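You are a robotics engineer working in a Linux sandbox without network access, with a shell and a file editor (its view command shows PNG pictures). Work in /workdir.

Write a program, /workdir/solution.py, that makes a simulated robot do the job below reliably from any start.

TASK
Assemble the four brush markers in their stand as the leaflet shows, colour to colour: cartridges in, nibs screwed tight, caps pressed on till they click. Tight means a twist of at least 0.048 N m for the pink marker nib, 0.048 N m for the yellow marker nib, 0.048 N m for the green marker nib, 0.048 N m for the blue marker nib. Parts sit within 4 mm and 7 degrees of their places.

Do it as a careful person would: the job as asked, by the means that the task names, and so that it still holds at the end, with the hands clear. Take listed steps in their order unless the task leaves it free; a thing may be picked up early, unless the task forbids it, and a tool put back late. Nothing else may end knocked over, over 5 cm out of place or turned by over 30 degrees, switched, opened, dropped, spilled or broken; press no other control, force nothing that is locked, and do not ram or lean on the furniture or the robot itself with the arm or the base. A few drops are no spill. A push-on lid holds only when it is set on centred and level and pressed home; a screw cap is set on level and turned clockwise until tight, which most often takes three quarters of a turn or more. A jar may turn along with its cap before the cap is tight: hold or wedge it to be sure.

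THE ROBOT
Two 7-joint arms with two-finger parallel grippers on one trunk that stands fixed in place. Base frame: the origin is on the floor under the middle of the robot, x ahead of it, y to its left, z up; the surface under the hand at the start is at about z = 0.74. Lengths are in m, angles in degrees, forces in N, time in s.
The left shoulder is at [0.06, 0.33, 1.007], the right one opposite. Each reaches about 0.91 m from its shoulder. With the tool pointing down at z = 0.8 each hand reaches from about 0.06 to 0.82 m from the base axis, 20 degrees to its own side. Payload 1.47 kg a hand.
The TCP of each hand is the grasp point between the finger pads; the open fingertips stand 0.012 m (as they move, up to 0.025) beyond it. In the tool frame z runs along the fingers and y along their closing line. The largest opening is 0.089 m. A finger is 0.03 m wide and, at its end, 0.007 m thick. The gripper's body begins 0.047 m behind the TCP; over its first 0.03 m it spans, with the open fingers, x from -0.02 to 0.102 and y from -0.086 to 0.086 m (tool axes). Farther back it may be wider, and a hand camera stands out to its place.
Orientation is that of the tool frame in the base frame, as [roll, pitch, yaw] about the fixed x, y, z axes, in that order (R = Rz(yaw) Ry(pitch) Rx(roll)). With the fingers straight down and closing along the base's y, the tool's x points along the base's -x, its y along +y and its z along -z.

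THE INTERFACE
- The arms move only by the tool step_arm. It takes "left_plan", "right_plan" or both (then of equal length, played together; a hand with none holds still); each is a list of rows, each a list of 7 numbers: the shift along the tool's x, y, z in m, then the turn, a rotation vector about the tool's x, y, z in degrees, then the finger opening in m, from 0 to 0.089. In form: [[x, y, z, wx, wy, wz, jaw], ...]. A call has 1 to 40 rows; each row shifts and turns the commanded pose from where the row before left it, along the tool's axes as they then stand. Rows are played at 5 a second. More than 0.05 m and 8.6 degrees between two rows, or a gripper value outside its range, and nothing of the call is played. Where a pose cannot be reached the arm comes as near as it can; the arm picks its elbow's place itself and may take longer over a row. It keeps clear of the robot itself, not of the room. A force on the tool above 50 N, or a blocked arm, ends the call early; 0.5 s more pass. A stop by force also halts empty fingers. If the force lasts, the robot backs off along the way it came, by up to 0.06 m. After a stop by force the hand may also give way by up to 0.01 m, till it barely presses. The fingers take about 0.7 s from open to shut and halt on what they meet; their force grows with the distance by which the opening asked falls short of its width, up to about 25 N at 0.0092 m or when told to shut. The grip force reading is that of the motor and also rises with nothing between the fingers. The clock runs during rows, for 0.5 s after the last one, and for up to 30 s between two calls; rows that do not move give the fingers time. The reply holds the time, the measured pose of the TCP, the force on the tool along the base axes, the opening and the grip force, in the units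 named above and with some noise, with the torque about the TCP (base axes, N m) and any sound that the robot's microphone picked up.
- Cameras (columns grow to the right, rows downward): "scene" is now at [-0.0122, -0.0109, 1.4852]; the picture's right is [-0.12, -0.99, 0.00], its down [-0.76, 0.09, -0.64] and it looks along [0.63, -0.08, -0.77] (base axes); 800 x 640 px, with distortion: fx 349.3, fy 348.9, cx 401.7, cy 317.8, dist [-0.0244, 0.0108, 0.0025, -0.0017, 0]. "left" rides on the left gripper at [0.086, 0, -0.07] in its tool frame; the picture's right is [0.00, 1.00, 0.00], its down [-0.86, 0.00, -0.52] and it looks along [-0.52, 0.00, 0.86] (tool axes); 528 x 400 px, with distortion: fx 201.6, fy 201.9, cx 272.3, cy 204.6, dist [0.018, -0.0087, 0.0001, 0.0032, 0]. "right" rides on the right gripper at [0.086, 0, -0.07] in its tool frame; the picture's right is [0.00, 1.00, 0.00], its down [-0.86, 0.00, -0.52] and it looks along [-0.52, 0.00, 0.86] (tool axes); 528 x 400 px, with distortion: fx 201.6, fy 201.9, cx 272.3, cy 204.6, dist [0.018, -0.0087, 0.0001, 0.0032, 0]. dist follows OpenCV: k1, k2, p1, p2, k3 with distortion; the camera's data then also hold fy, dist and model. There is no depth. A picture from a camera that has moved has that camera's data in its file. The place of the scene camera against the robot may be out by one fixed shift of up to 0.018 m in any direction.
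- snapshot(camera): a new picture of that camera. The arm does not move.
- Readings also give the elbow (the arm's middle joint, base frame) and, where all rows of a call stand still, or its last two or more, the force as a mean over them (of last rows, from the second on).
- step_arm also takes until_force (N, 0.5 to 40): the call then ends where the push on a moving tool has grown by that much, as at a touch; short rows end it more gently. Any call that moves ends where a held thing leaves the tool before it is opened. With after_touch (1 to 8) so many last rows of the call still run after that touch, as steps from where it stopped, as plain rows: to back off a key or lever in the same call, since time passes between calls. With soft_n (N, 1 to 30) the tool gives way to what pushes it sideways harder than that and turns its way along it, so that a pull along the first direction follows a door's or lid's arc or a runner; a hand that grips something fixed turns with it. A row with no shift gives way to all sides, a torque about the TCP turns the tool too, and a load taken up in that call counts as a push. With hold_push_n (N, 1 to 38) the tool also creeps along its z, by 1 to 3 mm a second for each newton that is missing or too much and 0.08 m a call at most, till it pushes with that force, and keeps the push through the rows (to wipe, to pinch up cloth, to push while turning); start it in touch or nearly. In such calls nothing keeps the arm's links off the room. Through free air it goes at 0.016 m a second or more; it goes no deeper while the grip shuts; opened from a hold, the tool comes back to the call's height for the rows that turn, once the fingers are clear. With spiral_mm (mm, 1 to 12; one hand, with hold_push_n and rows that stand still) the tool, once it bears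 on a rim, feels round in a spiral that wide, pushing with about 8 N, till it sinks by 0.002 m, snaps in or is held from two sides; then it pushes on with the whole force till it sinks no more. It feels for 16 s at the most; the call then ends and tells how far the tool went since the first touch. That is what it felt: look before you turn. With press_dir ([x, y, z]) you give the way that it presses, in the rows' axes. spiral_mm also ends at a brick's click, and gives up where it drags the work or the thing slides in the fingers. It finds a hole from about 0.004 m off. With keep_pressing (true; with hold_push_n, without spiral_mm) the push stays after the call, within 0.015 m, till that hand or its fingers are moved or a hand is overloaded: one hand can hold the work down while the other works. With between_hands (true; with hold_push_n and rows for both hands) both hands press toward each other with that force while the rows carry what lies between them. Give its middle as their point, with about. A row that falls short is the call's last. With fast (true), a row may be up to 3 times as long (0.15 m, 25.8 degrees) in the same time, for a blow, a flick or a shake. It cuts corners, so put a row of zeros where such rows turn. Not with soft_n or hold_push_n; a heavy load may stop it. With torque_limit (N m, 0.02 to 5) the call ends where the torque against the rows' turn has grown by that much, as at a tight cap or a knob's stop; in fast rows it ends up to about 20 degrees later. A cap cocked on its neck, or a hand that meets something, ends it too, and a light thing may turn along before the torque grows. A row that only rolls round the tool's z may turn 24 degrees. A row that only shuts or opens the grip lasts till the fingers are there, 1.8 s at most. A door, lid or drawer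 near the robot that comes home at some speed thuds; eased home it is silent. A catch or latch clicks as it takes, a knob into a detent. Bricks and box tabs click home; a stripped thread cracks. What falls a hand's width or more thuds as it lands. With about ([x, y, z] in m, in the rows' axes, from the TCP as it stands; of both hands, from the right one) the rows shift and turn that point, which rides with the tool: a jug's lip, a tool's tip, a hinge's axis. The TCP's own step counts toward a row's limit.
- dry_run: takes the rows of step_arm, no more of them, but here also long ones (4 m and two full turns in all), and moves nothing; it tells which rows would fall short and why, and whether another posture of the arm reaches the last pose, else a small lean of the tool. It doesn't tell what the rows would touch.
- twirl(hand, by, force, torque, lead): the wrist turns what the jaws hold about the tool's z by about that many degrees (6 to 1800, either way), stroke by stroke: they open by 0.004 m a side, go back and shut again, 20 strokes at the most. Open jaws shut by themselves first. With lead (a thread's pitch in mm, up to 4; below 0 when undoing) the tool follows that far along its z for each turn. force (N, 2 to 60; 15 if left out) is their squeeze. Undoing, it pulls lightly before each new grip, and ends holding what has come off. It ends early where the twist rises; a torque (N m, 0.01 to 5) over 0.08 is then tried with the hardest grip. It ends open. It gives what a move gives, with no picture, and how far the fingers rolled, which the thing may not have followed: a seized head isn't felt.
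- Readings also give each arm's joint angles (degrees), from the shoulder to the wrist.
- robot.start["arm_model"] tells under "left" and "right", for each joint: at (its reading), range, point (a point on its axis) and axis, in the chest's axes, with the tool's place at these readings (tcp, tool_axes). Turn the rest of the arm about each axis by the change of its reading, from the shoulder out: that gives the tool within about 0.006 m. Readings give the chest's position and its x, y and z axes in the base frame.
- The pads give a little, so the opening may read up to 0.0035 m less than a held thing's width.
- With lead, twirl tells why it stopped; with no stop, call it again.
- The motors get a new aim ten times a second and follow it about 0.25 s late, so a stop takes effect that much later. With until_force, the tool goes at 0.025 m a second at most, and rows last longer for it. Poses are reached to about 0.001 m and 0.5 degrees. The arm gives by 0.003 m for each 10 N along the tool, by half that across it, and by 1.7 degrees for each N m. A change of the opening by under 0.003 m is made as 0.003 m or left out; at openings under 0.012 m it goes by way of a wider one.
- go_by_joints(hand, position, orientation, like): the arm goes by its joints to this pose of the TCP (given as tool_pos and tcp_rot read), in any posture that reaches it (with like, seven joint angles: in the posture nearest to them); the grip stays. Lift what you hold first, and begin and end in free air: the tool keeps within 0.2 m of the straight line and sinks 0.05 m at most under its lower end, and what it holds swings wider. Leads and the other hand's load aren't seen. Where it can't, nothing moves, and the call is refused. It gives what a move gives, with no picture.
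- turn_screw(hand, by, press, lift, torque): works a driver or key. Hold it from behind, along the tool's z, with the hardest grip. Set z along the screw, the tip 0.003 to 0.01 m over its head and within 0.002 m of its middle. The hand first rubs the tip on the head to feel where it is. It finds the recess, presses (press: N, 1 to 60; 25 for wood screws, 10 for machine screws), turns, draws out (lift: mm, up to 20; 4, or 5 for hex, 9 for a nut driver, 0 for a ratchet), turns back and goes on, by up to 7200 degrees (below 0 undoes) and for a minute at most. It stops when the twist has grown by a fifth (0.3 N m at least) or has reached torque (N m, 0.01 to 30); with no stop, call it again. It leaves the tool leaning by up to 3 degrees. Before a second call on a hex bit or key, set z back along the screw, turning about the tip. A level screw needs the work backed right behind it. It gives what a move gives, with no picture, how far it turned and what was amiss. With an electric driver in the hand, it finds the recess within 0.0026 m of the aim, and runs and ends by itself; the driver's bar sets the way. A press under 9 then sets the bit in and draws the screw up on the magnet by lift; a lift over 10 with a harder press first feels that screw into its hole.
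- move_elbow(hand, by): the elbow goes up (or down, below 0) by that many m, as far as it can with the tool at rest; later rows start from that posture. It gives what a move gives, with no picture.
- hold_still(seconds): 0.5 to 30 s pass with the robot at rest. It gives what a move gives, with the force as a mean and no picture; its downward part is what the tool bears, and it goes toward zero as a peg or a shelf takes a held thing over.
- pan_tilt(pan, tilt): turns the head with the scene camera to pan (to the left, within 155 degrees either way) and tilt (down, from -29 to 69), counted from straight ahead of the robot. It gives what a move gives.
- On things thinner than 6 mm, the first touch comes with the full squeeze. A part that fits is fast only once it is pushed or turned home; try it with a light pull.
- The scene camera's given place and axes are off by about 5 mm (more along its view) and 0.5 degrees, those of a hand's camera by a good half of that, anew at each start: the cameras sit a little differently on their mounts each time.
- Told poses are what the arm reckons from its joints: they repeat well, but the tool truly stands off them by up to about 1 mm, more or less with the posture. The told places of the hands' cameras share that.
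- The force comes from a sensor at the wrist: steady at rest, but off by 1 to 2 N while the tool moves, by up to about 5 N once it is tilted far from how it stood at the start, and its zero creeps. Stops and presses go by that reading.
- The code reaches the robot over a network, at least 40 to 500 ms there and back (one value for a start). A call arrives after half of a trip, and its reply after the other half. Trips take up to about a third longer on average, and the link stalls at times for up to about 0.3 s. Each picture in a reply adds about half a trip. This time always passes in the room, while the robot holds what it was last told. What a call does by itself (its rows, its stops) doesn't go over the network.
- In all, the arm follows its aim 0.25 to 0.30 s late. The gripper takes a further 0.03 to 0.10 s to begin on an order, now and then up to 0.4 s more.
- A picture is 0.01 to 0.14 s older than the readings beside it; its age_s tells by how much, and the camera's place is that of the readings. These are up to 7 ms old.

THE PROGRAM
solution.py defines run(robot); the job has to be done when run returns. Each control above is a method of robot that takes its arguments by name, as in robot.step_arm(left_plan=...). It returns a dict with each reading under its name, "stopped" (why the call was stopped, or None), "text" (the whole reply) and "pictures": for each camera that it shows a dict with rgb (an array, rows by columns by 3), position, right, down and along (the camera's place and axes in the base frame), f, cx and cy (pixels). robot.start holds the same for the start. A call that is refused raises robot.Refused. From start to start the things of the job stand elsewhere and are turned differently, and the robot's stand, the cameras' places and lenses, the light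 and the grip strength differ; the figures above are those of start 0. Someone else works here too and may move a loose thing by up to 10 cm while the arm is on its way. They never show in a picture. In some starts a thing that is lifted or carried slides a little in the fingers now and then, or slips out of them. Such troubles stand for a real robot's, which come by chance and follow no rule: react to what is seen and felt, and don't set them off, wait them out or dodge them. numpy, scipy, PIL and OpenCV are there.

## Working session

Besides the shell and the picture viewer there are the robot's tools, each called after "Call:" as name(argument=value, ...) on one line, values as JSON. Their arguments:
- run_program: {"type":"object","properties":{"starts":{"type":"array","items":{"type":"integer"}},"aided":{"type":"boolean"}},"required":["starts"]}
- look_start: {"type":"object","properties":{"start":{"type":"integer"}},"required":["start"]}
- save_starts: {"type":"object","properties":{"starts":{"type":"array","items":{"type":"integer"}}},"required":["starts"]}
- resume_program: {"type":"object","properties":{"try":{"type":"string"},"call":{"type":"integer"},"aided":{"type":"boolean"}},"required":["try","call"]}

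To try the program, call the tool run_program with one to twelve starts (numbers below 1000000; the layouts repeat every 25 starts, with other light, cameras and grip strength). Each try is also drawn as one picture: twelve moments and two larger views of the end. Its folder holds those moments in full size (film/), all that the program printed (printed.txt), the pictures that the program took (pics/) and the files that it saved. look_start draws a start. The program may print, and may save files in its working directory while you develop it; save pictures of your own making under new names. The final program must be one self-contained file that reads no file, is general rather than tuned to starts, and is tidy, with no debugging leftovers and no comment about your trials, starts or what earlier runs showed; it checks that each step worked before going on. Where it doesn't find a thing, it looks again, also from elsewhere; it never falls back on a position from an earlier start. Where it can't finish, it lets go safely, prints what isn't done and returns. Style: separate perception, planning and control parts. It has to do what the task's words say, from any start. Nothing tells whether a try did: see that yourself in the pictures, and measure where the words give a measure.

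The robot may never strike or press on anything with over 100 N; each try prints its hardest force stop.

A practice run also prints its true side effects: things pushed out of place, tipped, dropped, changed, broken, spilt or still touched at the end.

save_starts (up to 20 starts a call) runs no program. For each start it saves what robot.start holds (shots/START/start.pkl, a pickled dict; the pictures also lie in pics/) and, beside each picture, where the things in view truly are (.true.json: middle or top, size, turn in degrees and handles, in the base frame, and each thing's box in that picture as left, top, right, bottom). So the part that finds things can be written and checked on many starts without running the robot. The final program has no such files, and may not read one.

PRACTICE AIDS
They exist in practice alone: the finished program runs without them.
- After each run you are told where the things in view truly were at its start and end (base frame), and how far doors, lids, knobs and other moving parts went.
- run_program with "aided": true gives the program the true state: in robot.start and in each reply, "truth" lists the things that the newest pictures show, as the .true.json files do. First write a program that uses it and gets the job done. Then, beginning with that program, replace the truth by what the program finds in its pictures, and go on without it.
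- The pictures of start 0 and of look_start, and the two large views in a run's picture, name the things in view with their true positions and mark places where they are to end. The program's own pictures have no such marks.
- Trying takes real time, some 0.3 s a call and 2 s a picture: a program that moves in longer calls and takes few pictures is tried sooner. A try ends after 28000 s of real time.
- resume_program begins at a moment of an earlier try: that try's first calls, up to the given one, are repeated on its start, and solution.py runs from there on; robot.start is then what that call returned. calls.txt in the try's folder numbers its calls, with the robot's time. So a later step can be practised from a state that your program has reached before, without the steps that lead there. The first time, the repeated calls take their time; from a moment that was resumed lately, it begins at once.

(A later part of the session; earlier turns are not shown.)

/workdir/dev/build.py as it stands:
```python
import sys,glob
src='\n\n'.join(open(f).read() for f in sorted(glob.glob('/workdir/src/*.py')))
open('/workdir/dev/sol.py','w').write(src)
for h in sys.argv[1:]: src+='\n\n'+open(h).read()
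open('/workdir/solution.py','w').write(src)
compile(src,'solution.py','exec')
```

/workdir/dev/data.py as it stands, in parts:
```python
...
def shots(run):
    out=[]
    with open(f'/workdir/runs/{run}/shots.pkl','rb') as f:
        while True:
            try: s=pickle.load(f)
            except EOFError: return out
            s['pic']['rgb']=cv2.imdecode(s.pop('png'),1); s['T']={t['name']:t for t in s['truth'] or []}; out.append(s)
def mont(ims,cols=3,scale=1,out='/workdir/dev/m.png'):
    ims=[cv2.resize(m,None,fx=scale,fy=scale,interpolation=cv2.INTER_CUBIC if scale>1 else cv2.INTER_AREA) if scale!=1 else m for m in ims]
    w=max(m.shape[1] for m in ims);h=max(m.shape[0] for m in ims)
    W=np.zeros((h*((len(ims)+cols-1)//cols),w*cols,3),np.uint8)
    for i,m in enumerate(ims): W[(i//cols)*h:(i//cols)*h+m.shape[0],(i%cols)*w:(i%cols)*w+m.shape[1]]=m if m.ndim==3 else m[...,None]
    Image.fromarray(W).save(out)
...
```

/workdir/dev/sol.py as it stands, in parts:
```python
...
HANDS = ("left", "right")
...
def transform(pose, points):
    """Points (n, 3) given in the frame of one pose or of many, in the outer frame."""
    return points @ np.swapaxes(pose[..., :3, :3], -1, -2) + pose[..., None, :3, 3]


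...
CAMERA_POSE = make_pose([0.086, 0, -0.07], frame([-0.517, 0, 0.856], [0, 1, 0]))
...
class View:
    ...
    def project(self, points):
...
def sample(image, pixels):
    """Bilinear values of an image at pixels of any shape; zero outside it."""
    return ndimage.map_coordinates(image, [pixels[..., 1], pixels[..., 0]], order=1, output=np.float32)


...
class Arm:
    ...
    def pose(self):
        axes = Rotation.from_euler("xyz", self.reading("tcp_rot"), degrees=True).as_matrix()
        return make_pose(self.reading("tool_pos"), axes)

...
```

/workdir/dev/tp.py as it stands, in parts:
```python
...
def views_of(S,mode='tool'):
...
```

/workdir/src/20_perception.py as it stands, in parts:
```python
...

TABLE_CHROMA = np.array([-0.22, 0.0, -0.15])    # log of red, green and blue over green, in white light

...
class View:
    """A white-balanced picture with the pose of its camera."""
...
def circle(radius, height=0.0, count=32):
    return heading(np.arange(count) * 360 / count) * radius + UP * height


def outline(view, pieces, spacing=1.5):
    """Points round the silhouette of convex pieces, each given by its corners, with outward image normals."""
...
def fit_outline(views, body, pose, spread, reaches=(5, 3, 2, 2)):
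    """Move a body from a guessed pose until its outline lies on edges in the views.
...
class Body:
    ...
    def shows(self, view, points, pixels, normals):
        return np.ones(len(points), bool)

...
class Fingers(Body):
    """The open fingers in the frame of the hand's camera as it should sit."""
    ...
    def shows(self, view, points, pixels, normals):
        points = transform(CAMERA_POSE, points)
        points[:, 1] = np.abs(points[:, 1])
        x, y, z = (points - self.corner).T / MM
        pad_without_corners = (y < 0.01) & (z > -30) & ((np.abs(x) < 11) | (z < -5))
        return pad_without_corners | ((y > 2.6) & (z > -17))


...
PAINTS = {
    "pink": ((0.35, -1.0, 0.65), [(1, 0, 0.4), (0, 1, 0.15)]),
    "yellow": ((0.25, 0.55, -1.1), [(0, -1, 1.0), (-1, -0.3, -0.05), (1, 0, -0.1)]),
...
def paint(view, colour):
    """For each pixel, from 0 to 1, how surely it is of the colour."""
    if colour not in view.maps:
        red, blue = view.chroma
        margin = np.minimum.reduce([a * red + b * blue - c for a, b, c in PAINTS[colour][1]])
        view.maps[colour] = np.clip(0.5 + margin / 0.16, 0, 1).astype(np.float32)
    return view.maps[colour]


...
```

Call:
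run_program(starts=[4,10,11,12,15,21,8,20], aided=true)

```text
start 4: the program ran to its end; ended at 64 s after 43 calls; force stops 0; side effects: none; picture: runs/013_start4/film.png
truly, at the start (base frame, m): marker stand middle [0.6, 0.019, 0.759], turned -92.0 degrees; pink marker barrel middle [0.658, 0.385, 0.785], turned -90.0 degrees; pink ink cartridge middle [0.543, 0.325, 0.775], turned -90.0 degrees; yellow marker barrel middle [0.658, 0.265, 0.785], turned -90.0 degrees; yellow ink cartridge middle [0.543, 0.385, 0.775], turned -90.0 degrees; green marker barrel middle [0.658, 0.445, 0.785], turned -90.0 degrees; green ink cartridge middle [0.543, 0.265, 0.775], turned -90.0 degrees; blue marker barrel middle [0.658, 0.325, 0.785], turned -90.0 degrees; blue ink cartridge middle [0.543, 0.445, 0.775], turned -90.0 degrees; pink marker nib middle [0.715, -0.236, 0.759], turned 123.0 degrees; pink marker cap middle [0.573, -0.233, 0.759], turned 159.0 degrees; yellow marker nib middle [0.588, -0.356, 0.759], turned 120.0 degrees; yellow marker cap middle [0.496, -0.366, 0.759], turned 167.0 degrees; green marker nib middle [0.711, -0.364, 0.759], turned 27.0 degrees; green marker cap middle [0.608, -0.277, 0.759], turned -67.0 degrees; blue marker nib middle [0.499, -0.23, 0.759], turned -83.0 degrees
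truly, at the end (base frame, m): marker stand middle [0.6, 0.019, 0.759], turned -92.0 degrees; pink marker barrel middle [0.658, 0.385, 0.785], turned -90.0 degrees; pink ink cartridge middle [0.543, 0.325, 0.775], turned -90.0 degrees; yellow marker barrel middle [0.658, 0.265, 0.785], turned -90.0 degrees; yellow ink cartridge middle [0.543, 0.385, 0.775], turned -90.0 degrees; green marker barrel middle [0.658, 0.445, 0.785], turned -90.0 degrees; green ink cartridge middle [0.543, 0.265, 0.775], turned -90.0 degrees; blue marker barrel middle [0.658, 0.325, 0.785], turned -90.0 degrees; blue ink cartridge middle [0.543, 0.445, 0.775], turned -90.0 degrees; pink marker nib middle [0.715, -0.236, 0.759], turned 123.0 degrees; pink marker cap middle [0.573, -0.233, 0.759], turned 159.0 degrees; yellow marker nib middle [0.588, -0.356, 0.759], turned 120.0 degrees; yellow marker cap middle [0.496, -0.366, 0.759], turned 167.0 degrees; green marker nib middle [0.711, -0.364, 0.759], turned 27.0 degrees; green marker cap middle [0.608, -0.277, 0.759], turned -67.0 degrees; blue marker nib middle [0.499, -0.23, 0.759], turned -83.0 degrees

start 10: the program ran to its end; ended at 60 s after 43 calls; force stops 0; side effects: none; picture: runs/013_start10/film.png
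truly, at the start (base frame, m): marker stand middle [0.638, -0.063, 0.759], turned -98.0 degrees; pink marker barrel middle [0.708, 0.285, 0.785], turned -90.0 degrees; pink ink cartridge middle [0.593, 0.225, 0.775], turned -90.0 degrees; yellow marker barrel middle [0.708, 0.165, 0.785], turned -90.0 degrees; yellow ink cartridge middle [0.593, 0.285, 0.775], turned -90.0 degrees; green marker barrel middle [0.708, 0.345, 0.785], turned -90.0 degrees; green ink cartridge middle [0.593, 0.165, 0.775], turned -90.0 degrees; blue marker barrel middle [0.708, 0.225, 0.785], turned -90.0 degrees; blue ink cartridge middle [0.593, 0.345, 0.775], turned -90.0 degrees; pink marker nib middle [0.652, -0.355, 0.759], turned 16.0 degrees; pink marker cap middle [0.788, -0.49, 0.759], turned 121.0 degrees; yellow marker nib middle [0.544, -0.341, 0.759], turned -5.0 degrees; yellow marker cap middle [0.617, -0.535, 0.75], turned -71.0 degrees; green marker nib middle [0.789, -0.328, 0.759], turned 33.0 degrees; green marker cap middle [0.621, -0.297, 0.759], turned 123.0 degrees; blue marker nib middle [0.559, -0.437, 0.759], turned -175.0 degrees
truly, at the end (base frame, m): marker stand middle [0.638, -0.063, 0.759], turned -98.0 degrees; pink marker barrel middle [0.708, 0.285, 0.785], turned -90.0 degrees; pink ink cartridge middle [0.593, 0.225, 0.775], turned -90.0 degrees; yellow marker barrel middle [0.708, 0.165, 0.785], turned -90.0 degrees; yellow ink cartridge middle [0.593, 0.285, 0.775], turned -90.0 degrees; green marker barrel middle [0.708, 0.345, 0.785], turned -90.0 degrees; green ink cartridge middle [0.593, 0.165, 0.775], turned -90.0 degrees; blue marker barrel middle [0.708, 0.225, 0.785], turned -90.0 degrees; blue ink cartridge middle [0.593, 0.345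, 0.775], turned -90.0 degrees; pink marker nib middle [0.652, -0.355, 0.759], turned 16.0 degrees; pink marker cap middle [0.788, -0.49, 0.759], turned 121.0 degrees; yellow marker nib middle [0.544, -0.341, 0.759], turned -5.0 degrees; yellow marker cap middle [0.617, -0.535, 0.75], turned -71.0 degrees; green marker nib middle [0.789, -0.328, 0.759], turned 33.0 degrees; green marker cap middle [0.621, -0.297, 0.759], turned 123.0 degrees; blue marker nib middle [0.559, -0.437, 0.759], turned -175.0 degrees

start 11: the program ran to its end; ended at 60 s after 43 calls; force stops 0; side effects: none; picture: runs/013_start11/film.png
truly, at the start (base frame, m): marker stand middle [0.633, 0.027, 0.759], turned -95.0 degrees; pink marker barrel middle [0.708, 0.385, 0.785], turned -90.0 degrees; pink ink cartridge middle [0.593, 0.325, 0.775], turned -90.0 degrees; yellow marker barrel middle [0.708, 0.265, 0.785], turned -90.0 degrees; yellow ink cartridge middle [0.593, 0.385, 0.775], turned -90.0 degrees; green marker barrel middle [0.708, 0.445, 0.785], turned -90.0 degrees; green ink cartridge middle [0.593, 0.265, 0.775], turned -90.0 degrees; blue marker barrel middle [0.708, 0.325, 0.785], turned -90.0 degrees; blue ink cartridge middle [0.593, 0.445, 0.775], turned -90.0 degrees; pink marker nib middle [0.548, -0.175, 0.759], turned 8.0 degrees; pink marker cap middle [0.648, -0.349, 0.759], turned -17.0 degrees; yellow marker nib middle [0.706, -0.336, 0.759], turned 23.0 degrees; yellow marker cap middle [0.694, -0.215, 0.759], turned 174.0 degrees; green marker nib middle [0.628, -0.252, 0.759], turned -86.0 degrees; green marker cap middle [0.75, -0.273, 0.759], turned 140.0 degrees; blue marker nib middle [0.536, -0.377, 0.759], turned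 141.0 degrees
truly, at the end (base frame, m): marker stand middle [0.633, 0.027, 0.759], turned -95.0 degrees; pink marker barrel middle [0.708, 0.385, 0.785], turned -90.0 degrees; pink ink cartridge middle [0.593, 0.325, 0.775], turned -90.0 degrees; yellow marker barrel middle [0.708, 0.265, 0.785], turned -90.0 degrees; yellow ink cartridge middle [0.593, 0.385, 0.775], turned -90.0 degrees; green marker barrel middle [0.708, 0.445, 0.785], turned -90.0 degrees; green ink cartridge middle [0.593, 0.265, 0.775], turned -90.0 degrees; blue marker barrel middle [0.708, 0.325, 0.785], turned -90.0 degrees; blue ink cartridge middle [0.593, 0.445, 0.775], turned -90.0 degrees; pink marker nib middle [0.548, -0.175, 0.759], turned 8.0 degrees; pink marker cap middle [0.648, -0.349, 0.759], turned -17.0 degrees; yellow marker nib middle [0.706, -0.336, 0.759], turned 23.0 degrees; yellow marker cap middle [0.694, -0.215, 0.759], turned 174.0 degrees; green marker nib middle [0.628, -0.252, 0.759], turned -86.0 degrees; green marker cap middle [0.75, -0.273, 0.759], turned 140.0 degrees; blue marker nib middle [0.536, -0.377, 0.759], turned 141.0 degrees

start 12: the program ran to its end; ended at 62 s after 43 calls; force stops 0; side effects: none; picture: runs/013_start12/film.png
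truly, at the start (base frame, m): marker stand middle [0.631, -0.016, 0.759], turned -103.0 degrees; pink marker barrel middle [0.708, 0.335, 0.785], turned -90.0 degrees; pink ink cartridge middle [0.593, 0.275, 0.775], turned -90.0 degrees; yellow marker barrel middle [0.708, 0.215, 0.785], turned -90.0 degrees; yellow ink cartridge middle [0.593, 0.335, 0.775], turned -90.0 degrees; green marker barrel middle [0.708, 0.395, 0.785], turned -90.0 degrees; green ink cartridge middle [0.593, 0.215, 0.775], turned -90.0 degrees; blue marker barrel middle [0.708, 0.275, 0.785], turned -90.0 degrees; blue ink cartridge middle [0.593, 0.395, 0.775], turned -90.0 degrees; pink marker nib middle [0.724, -0.285, 0.759], turned 114.0 degrees; pink marker cap middle [0.732, -0.331, 0.759], turned 97.0 degrees; yellow marker nib middle [0.587, -0.244, 0.778], turned -94.0 degrees; yellow marker cap middle [0.655, -0.439, 0.759], turned -67.0 degrees; green marker nib middle [0.668, -0.383, 0.759], turned -11.0 degrees; green marker cap middle [0.623, -0.282, 0.759], turned 89.0 degrees; blue marker nib middle [0.742, -0.432, 0.759], turned 164.0 degrees
truly, at the end (base frame, m): marker stand middle [0.631, -0.016, 0.759], turned -103.0 degrees; pink marker barrel middle [0.708, 0.335, 0.785], turned -90.0 degrees; pink ink cartridge middle [0.593, 0.275, 0.775], turned -90.0 degrees; yellow marker barrel middle [0.708, 0.215, 0.785], turned -90.0 degrees; yellow ink cartridge middle [0.593, 0.335, 0.775], turned -90.0 degrees; green marker barrel middle [0.708, 0.395, 0.785], turned -90.0 degrees; green ink cartridge middle [0.593, 0.215, 0.775], turned -90.0 degrees; blue marker barrel middle [0.708, 0.275, 0.785], turned -90.0 degrees; blue ink cartridge middle [0.593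, 0.395, 0.775], turned -90.0 degrees; pink marker nib middle [0.724, -0.285, 0.759], turned 114.0 degrees; pink marker cap middle [0.732, -0.331, 0.759], turned 97.0 degrees; yellow marker nib middle [0.587, -0.244, 0.778], turned -94.0 degrees; yellow marker cap middle [0.655, -0.439, 0.759], turned -67.0 degrees; green marker nib middle [0.668, -0.383, 0.759], turned -11.0 degrees; green marker cap middle [0.623, -0.282, 0.759], turned 89.0 degrees; blue marker nib middle [0.742, -0.432, 0.759], turned 164.0 degrees

start 15: the program ran to its end; ended at 55 s after 43 calls; force stops 0; side effects: none; picture: runs/013_start15/film.png
truly, at the start (base frame, m): marker stand middle [0.668, -0.005, 0.759], turned -90.0 degrees; pink marker barrel middle [0.708, 0.335, 0.785], turned -90.0 degrees; pink ink cartridge middle [0.593, 0.275, 0.775], turned -90.0 degrees; yellow marker barrel middle [0.708, 0.215, 0.785], turned -90.0 degrees; yellow ink cartridge middle [0.593, 0.335, 0.775], turned -90.0 degrees; green marker barrel middle [0.708, 0.395, 0.785], turned -90.0 degrees; green ink cartridge middle [0.593, 0.215, 0.775], turned -90.0 degrees; blue marker barrel middle [0.708, 0.275, 0.785], turned -90.0 degrees; blue ink cartridge middle [0.593, 0.395, 0.775], turned -90.0 degrees; pink marker nib middle [0.552, -0.314, 0.759], turned -91.0 degrees; pink marker cap middle [0.562, -0.379, 0.759], turned -136.0 degrees; yellow marker nib middle [0.575, -0.247, 0.759], turned -147.0 degrees; yellow marker cap middle [0.643, -0.392, 0.759], turned 113.0 degrees; green marker nib middle [0.764, -0.235, 0.759], turned -113.0 degrees; green marker cap middle [0.78, -0.392, 0.759], turned -4.0 degrees; blue marker nib middle [0.587, -0.313,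 0.759], turned -95.0 degrees
truly, at the end (base frame, m): marker stand middle [0.668, -0.005, 0.759], turned -90.0 degrees; pink marker barrel middle [0.708, 0.335, 0.785], turned -90.0 degrees; pink ink cartridge middle [0.593, 0.275, 0.775], turned -90.0 degrees; yellow marker barrel middle [0.708, 0.215, 0.785], turned -90.0 degrees; yellow ink cartridge middle [0.593, 0.335, 0.775], turned -90.0 degrees; green marker barrel middle [0.708, 0.395, 0.785], turned -90.0 degrees; green ink cartridge middle [0.593, 0.215, 0.775], turned -90.0 degrees; blue marker barrel middle [0.708, 0.275, 0.785], turned -90.0 degrees; blue ink cartridge middle [0.593, 0.395, 0.775], turned -90.0 degrees; pink marker nib middle [0.552, -0.314, 0.759], turned -91.0 degrees; pink marker cap middle [0.562, -0.379, 0.759], turned -136.0 degrees; yellow marker nib middle [0.575, -0.247, 0.759], turned -147.0 degrees; yellow marker cap middle [0.643, -0.392, 0.759], turned 113.0 degrees; green marker nib middle [0.764, -0.235, 0.759], turned -113.0 degrees; green marker cap middle [0.78, -0.392, 0.759], turned -4.0 degrees; blue marker nib middle [0.587, -0.313, 0.759], turned -95.0 degrees

start 21: the program ran to its end; ended at 69 s after 43 calls; force stops 0; side effects: none; picture: runs/013_start21/film.png
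truly, at the start (base frame, m): marker stand middle [0.544, -0.057, 0.759], turned -89.0 degrees; pink marker barrel middle [0.608, 0.285, 0.785], turned -90.0 degrees; pink ink cartridge middle [0.493, 0.225, 0.775], turned -90.0 degrees; yellow marker barrel middle [0.608, 0.165, 0.785], turned -90.0 degrees; yellow ink cartridge middle [0.493, 0.285, 0.775], turned -90.0 degrees; green marker barrel middle [0.608, 0.345, 0.785], turned -90.0 degrees; green ink cartridge middle [0.493, 0.165, 0.775], turned -90.0 degrees; blue marker barrel middle [0.608, 0.225, 0.785], turned -90.0 degrees; blue ink cartridge middle [0.493, 0.345, 0.775], turned -90.0 degrees; pink marker nib middle [0.559, -0.403, 0.759], turned 85.0 degrees; pink marker cap middle [0.549, -0.358, 0.759], turned -92.0 degrees; yellow marker nib middle [0.441, -0.431, 0.759], turned 32.0 degrees; yellow marker cap middle [0.545, -0.286, 0.759], turned 153.0 degrees; green marker nib middle [0.513, -0.415, 0.759], turned 51.0 degrees; green marker cap middle [0.652, -0.357, 0.759], turned 24.0 degrees; blue marker nib middle [0.494, -0.48, 0.759], turned 71.0 degrees
truly, at the end (base frame, m): marker stand middle [0.544, -0.057, 0.759], turned -89.0 degrees; pink marker barrel middle [0.608, 0.285, 0.785], turned -90.0 degrees; pink ink cartridge middle [0.493, 0.225, 0.775], turned -90.0 degrees; yellow marker barrel middle [0.608, 0.165, 0.785], turned -90.0 degrees; yellow ink cartridge middle [0.493, 0.285, 0.775], turned -90.0 degrees; green marker barrel middle [0.608, 0.345, 0.785], turned -90.0 degrees; green ink cartridge middle [0.493, 0.165, 0.775], turned -90.0 degrees; blue marker barrel middle [0.608, 0.225, 0.785], turned -90.0 degrees; blue ink cartridge middle [0.493, 0.345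, 0.775], turned -90.0 degrees; pink marker nib middle [0.559, -0.403, 0.759], turned 85.0 degrees; pink marker cap middle [0.549, -0.358, 0.759], turned -92.0 degrees; yellow marker nib middle [0.441, -0.431, 0.759], turned 32.0 degrees; yellow marker cap middle [0.545, -0.286, 0.759], turned 153.0 degrees; green marker nib middle [0.513, -0.415, 0.759], turned 51.0 degrees; green marker cap middle [0.652, -0.357, 0.759], turned 24.0 degrees; blue marker nib middle [0.494, -0.48, 0.759], turned 71.0 degrees

start 8: the program ran to its end; ended at 69 s after 41 calls; force stops 0; side effects: none; picture: runs/013_start8/film.png
truly, at the start (base frame, m): marker stand middle [0.69, 0.078, 0.759], turned -100.0 degrees; pink marker barrel middle [0.758, 0.435, 0.785], turned -90.0 degrees; pink ink cartridge middle [0.643, 0.375, 0.775], turned -90.0 degrees; yellow marker barrel middle [0.758, 0.315, 0.785], turned -90.0 degrees; yellow ink cartridge middle [0.643, 0.435, 0.775], turned -90.0 degrees; green marker barrel middle [0.758, 0.495, 0.785], turned -90.0 degrees; green ink cartridge middle [0.643, 0.315, 0.775], turned -90.0 degrees; blue marker barrel middle [0.758, 0.375, 0.785], turned -90.0 degrees; blue ink cartridge middle [0.643, 0.495, 0.775], turned -90.0 degrees; pink marker nib middle [0.808, -0.146, 0.759], turned 89.0 degrees; pink marker cap middle [0.599, -0.134, 0.759], turned 67.0 degrees; yellow marker nib middle [0.804, -0.324, 0.759], turned 165.0 degrees; yellow marker cap middle [0.731, -0.285, 0.759], turned 87.0 degrees; green marker nib middle [0.613, -0.28, 0.759], turned 100.0 degrees; green marker cap middle [0.603, -0.333, 0.759], turned 16.0 degrees; blue marker nib middle [0.671, -0.339, 0.759], turned 45.0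 degrees
truly, at the end (base frame, m): marker stand middle [0.69, 0.078, 0.759], turned -100.0 degrees; pink marker barrel middle [0.758, 0.435, 0.785], turned -90.0 degrees; pink ink cartridge middle [0.643, 0.375, 0.775], turned -90.0 degrees; yellow marker barrel middle [0.758, 0.315, 0.785], turned -90.0 degrees; yellow ink cartridge middle [0.643, 0.435, 0.775], turned -90.0 degrees; green marker barrel middle [0.758, 0.495, 0.785], turned -90.0 degrees; green ink cartridge middle [0.643, 0.315, 0.775], turned -90.0 degrees; blue marker barrel middle [0.758, 0.375, 0.785], turned -90.0 degrees; blue ink cartridge middle [0.643, 0.495, 0.775], turned -90.0 degrees; pink marker nib middle [0.808, -0.146, 0.759], turned 89.0 degrees; pink marker cap middle [0.599, -0.134, 0.759], turned 67.0 degrees; yellow marker cap middle [0.731, -0.285, 0.759], turned 87.0 degrees; green marker nib middle [0.613, -0.28, 0.759], turned 100.0 degrees; green marker cap middle [0.603, -0.333, 0.759], turned 16.0 degrees; blue marker nib middle [0.671, -0.339, 0.759], turned 45.0 degrees; blue marker cap middle [0.697, -0.287, 0.759], turned 97.0 degrees

start 20: the program ran to its end; ended at 56 s after 43 calls; force stops 0; side effects: none; picture: runs/013_start20/film.png
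truly, at the start (base frame, m): marker stand middle [0.536, -0.03, 0.759], turned -99.0 degrees; pink marker barrel middle [0.608, 0.335, 0.785], turned -90.0 degrees; pink ink cartridge middle [0.493, 0.275, 0.775], turned -90.0 degrees; yellow marker barrel middle [0.608, 0.215, 0.785], turned -90.0 degrees; yellow ink cartridge middle [0.493, 0.335, 0.775], turned -90.0 degrees; green marker barrel middle [0.608, 0.395, 0.785], turned -90.0 degrees; green ink cartridge middle [0.493, 0.215, 0.775], turned -90.0 degrees; blue marker barrel middle [0.608, 0.275, 0.785], turned -90.0 degrees; blue ink cartridge middle [0.493, 0.395, 0.775], turned -90.0 degrees; pink marker nib middle [0.656, -0.411, 0.759], turned 120.0 degrees; pink marker cap middle [0.691, -0.263, 0.759], turned -163.0 degrees; yellow marker nib middle [0.515, -0.271, 0.759], turned 169.0 degrees; yellow marker cap middle [0.665, -0.372, 0.759], turned -107.0 degrees; green marker nib middle [0.558, -0.433, 0.759], turned 45.0 degrees; green marker cap middle [0.476, -0.278, 0.759], turned 155.0 degrees; blue marker nib middle [0.538, -0.23, 0.759], turned -159.0 degrees
truly, at the end (base frame, m): marker stand middle [0.536, -0.03, 0.759], turned -99.0 degrees; pink marker barrel middle [0.608, 0.335, 0.785], turned -90.0 degrees; pink ink cartridge middle [0.493, 0.275, 0.775], turned -90.0 degrees; yellow marker barrel middle [0.608, 0.215, 0.785], turned -90.0 degrees; yellow ink cartridge middle [0.493, 0.335, 0.775], turned -90.0 degrees; green marker barrel middle [0.608, 0.395, 0.785], turned -90.0 degrees; green ink cartridge middle [0.493, 0.215, 0.775], turned -90.0 degrees; blue marker barrel middle [0.608, 0.275, 0.785], turned -90.0 degrees; blue ink cartridge middle [0.493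, 0.395, 0.775], turned -90.0 degrees; pink marker nib middle [0.656, -0.411, 0.759], turned 120.0 degrees; pink marker cap middle [0.691, -0.263, 0.759], turned -163.0 degrees; yellow marker nib middle [0.515, -0.271, 0.759], turned 169.0 degrees; yellow marker cap middle [0.665, -0.372, 0.759], turned -107.0 degrees; green marker nib middle [0.558, -0.433, 0.759], turned 45.0 degrees; green marker cap middle [0.476, -0.278, 0.759], turned 155.0 degrees; blue marker nib middle [0.538, -0.23, 0.759], turned -159.0 degrees
```

```bash
cd /workdir/dev && python3 - <<'E'
from tp import *
RUNS=sorted(r.split('/')[-1] for r in glob.glob('/workdir/runs/01[23]_*'))
W=np.zeros((800,1400,3),np.uint8); rel=[]
for r in RUNS:
    S=views_of(shots(r))
    for s in S:
        if s['cam']=='scene': continue
        v=s['view']; rgb=cv2.GaussianBlur(v.rgb,(0,0),.6)
        if s['tag']=='carts':
            c=np.mean([t['centre'] for n,t in s['T'].items() if 'cartridge' in n],0)+[-.04,0,-.015]
            px=v.project(c+np.random.uniform(-.02,.02,(100,3))*[1,3,0]); rel.append([np.median(sample(ch,px)) for ch in v.chroma])
        u,b=v.chroma; g=cv2.morphologyEx(np.stack([u,b],-1),cv2.MORPH_GRADIENT,np.ones((3,3))).max(-1)
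        k=(g<.3)&(v.clear>0)&(np.random.rand(*g.shape)<np.where(np.hypot(u,b+.1)>.5,.1,.02))
        x=np.clip(((u[k]+2)*330).astype(int),0,1399); y=np.clip(((1.3-b[k])*190).astype(int),0,799)
        W[y,x]=np.clip(rgb[k]*1.2+25,0,255)
for a in np.arange(-2,2.1,.5): W[::5,int((a+2)*330)]=255 if a else (255,0,0); cv2.putText(W,str(a),(int((a+2)*330),12),0,.4,(255,255,255))
for a in np.arange(-2.5,1.1,.5): W[int((1.3-a)*190),::5]=255 if a else (255,0,0); cv2.putText(W,str(a),(0,int((1.3-a)*190)),0,.4,(255,255,255))
print(np.mean(rel,0),np.std(rel,0)); mont([W],1)
E
```

```text
mount failed
mount failed
mount failed
mount failed
mount failed
mount failed
mount failed
mount failed
mount failed
mount failed
mount failed
mount failed
mount failed
mount failed
mount failed
mount failed
mount failed
mount failed
[-0.07 -0.04] [0.01 0.01]
```

View /workdir/dev/m.png

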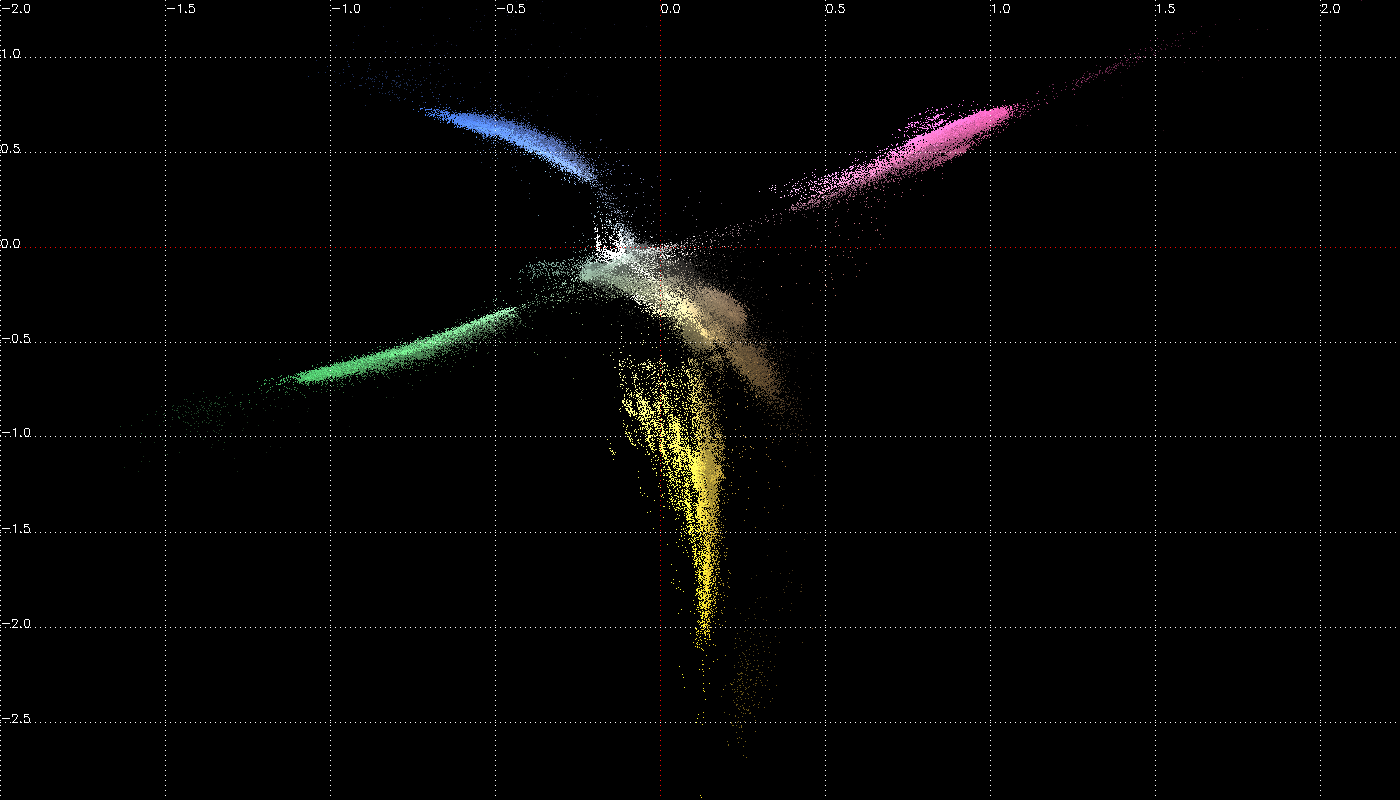

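```bash
cd /workdir && python3 - <<'E'
f='src/20_perception.py'; s=open(f).read()
s=s.replace("np.array([-0.22, 0.0, -0.15])","np.array([-0.15, 0.0, -0.11])")
a=s.index('    "pink": ((0.35'); b=s.index('}\nLYING')
s=s[:a]+'''    "pink": ((0.35, -1.0, 0.65), [(1, 0, 0.22), (-0.3, 1, 0.0)]),
    "yellow": ((0.25, 0.55, -1.1), [(0, -1, 0.47), (-1.6, -1, 0.3), (1, 0, -0.15)]),
    "green": ((-0.9, 0.9, -0.1), [(-1, 0, 0.29), (0.3, -1, 0.1)]),
    "blue": ((-0.4, -0.6, 1.0), [(0, 1, 0.18), (-1, 0, -0.06)]),
'''+s[b:]
s=s.replace("margin / 0.16","margin / 0.12")
open(f,'w').write(s)
E
python3 dev/build.py; cd dev; python3 - <<'E'
from tp import *
RUNS=sorted(r.split('/')[-1] for r in glob.glob('/workdir/runs/01[23]_*'))
ims=[]
for r in RUNS:
    S=shots(r)
    for h in HANDS:
        out=[]
        for s in [s for s in S if s['cam']==h][:8]:
            V,F=[View(s['pic'],CAMERA_POSE)],Fingers(s['state'][h+'_width'])
            a=fit_outline(V,F,CAMERA_POSE,[8,8,8,.01,.01,.01],(16,10,5,3)); b=fit_outline(V,F,a.pose,[3,3,3,.3,.3,.3],(3,2,2)); out.append(b.support)
            if b.support<.75 and len(ims)<4 and len(out)==1:
                K=4; im=cv2.resize(s['pic']['rgb'],None,fx=K,fy=K); pts,n=outline(V[0],[transform(b.pose,p) for p in F.pieces]); k=F.shows(V[0],(pts-b.pose[:3,3])@b.pose[:3,:3],0,0)
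                for u in V[0].project(pts[k]): cv2.circle(im,tuple(((u+.5)*K).astype(int)),1,(255,0,0),-1)
                ims.append(im[220*K:310*K,120*K:420*K])
        print(r,h[0],np.array(out))
mont(ims,1)
E
```

```text
012_start1 l [0.78 0.95 0.97 0.94 0.91 0.72 0.74]
012_start1 r [0.74 0.96 0.75 0.97 0.82 0.94 0.81 0.54]
012_start17 l [0.73 0.95 0.95 0.97 0.96 0.93 0.71 0.73]
012_start17 r [0.74 0.95 0.95 0.99 0.97 0.94 0.76 0.65]
012_start6 l [0.73 0.96 0.88 0.99 0.91 0.96 0.96 0.83]
012_start6 r [0.74 0.98 0.83 0.97 0.95 0.99 0.93 0.85]
013_start10 l [0.74 0.96 0.98 0.96 0.96 0.98 0.9  0.9 ]
013_start10 r [0.74 0.96 0.92 0.93 0.9  0.81 0.78 0.75]
013_start11 l [0.75 0.95 0.87 0.95 0.96 0.99 0.93 0.89]
013_start11 r [0.71 0.97 0.98 0.95 0.98 0.95 0.76 0.59]
013_start12 l [0.72 1.   0.98 0.95 0.99 1.   0.92 0.91]
013_start12 r [0.74 1.   1.   0.97 0.97 1.   0.83 0.67]
013_start15 l [0.75 0.92 0.97 0.97 0.93 0.94 0.89 0.87]
013_start15 r [0.79 0.9  0.96 0.96 0.95 0.9  0.76 0.63]
013_start20 l [0.76 0.91 0.96 0.93 0.94 0.96 0.81 0.79]
013_start20 r [0.7  0.96 0.9  0.88 0.96 0.95 0.7  0.68]
013_start21 l [0.68 0.94 0.85 0.88 0.96 0.96 0.72 0.96]
013_start21 r [0.74 0.97 0.94 0.91 0.99 0.99 0.74 0.72]
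013_start4 l [0.76 0.91 0.95 0.96 0.96 0.93 0.96 0.9 ]
013_start4 r [0.73 0.93 0.95 0.93 0.9  0.92 0.7  0.65]
013_start8 l [0.73 0.93 0.9  0.96 0.96 0.95 0.96 0.94]
013_start8 r [0.7  0.95 0.97 0.86 0.87 0.67 0.7  0.64]
```

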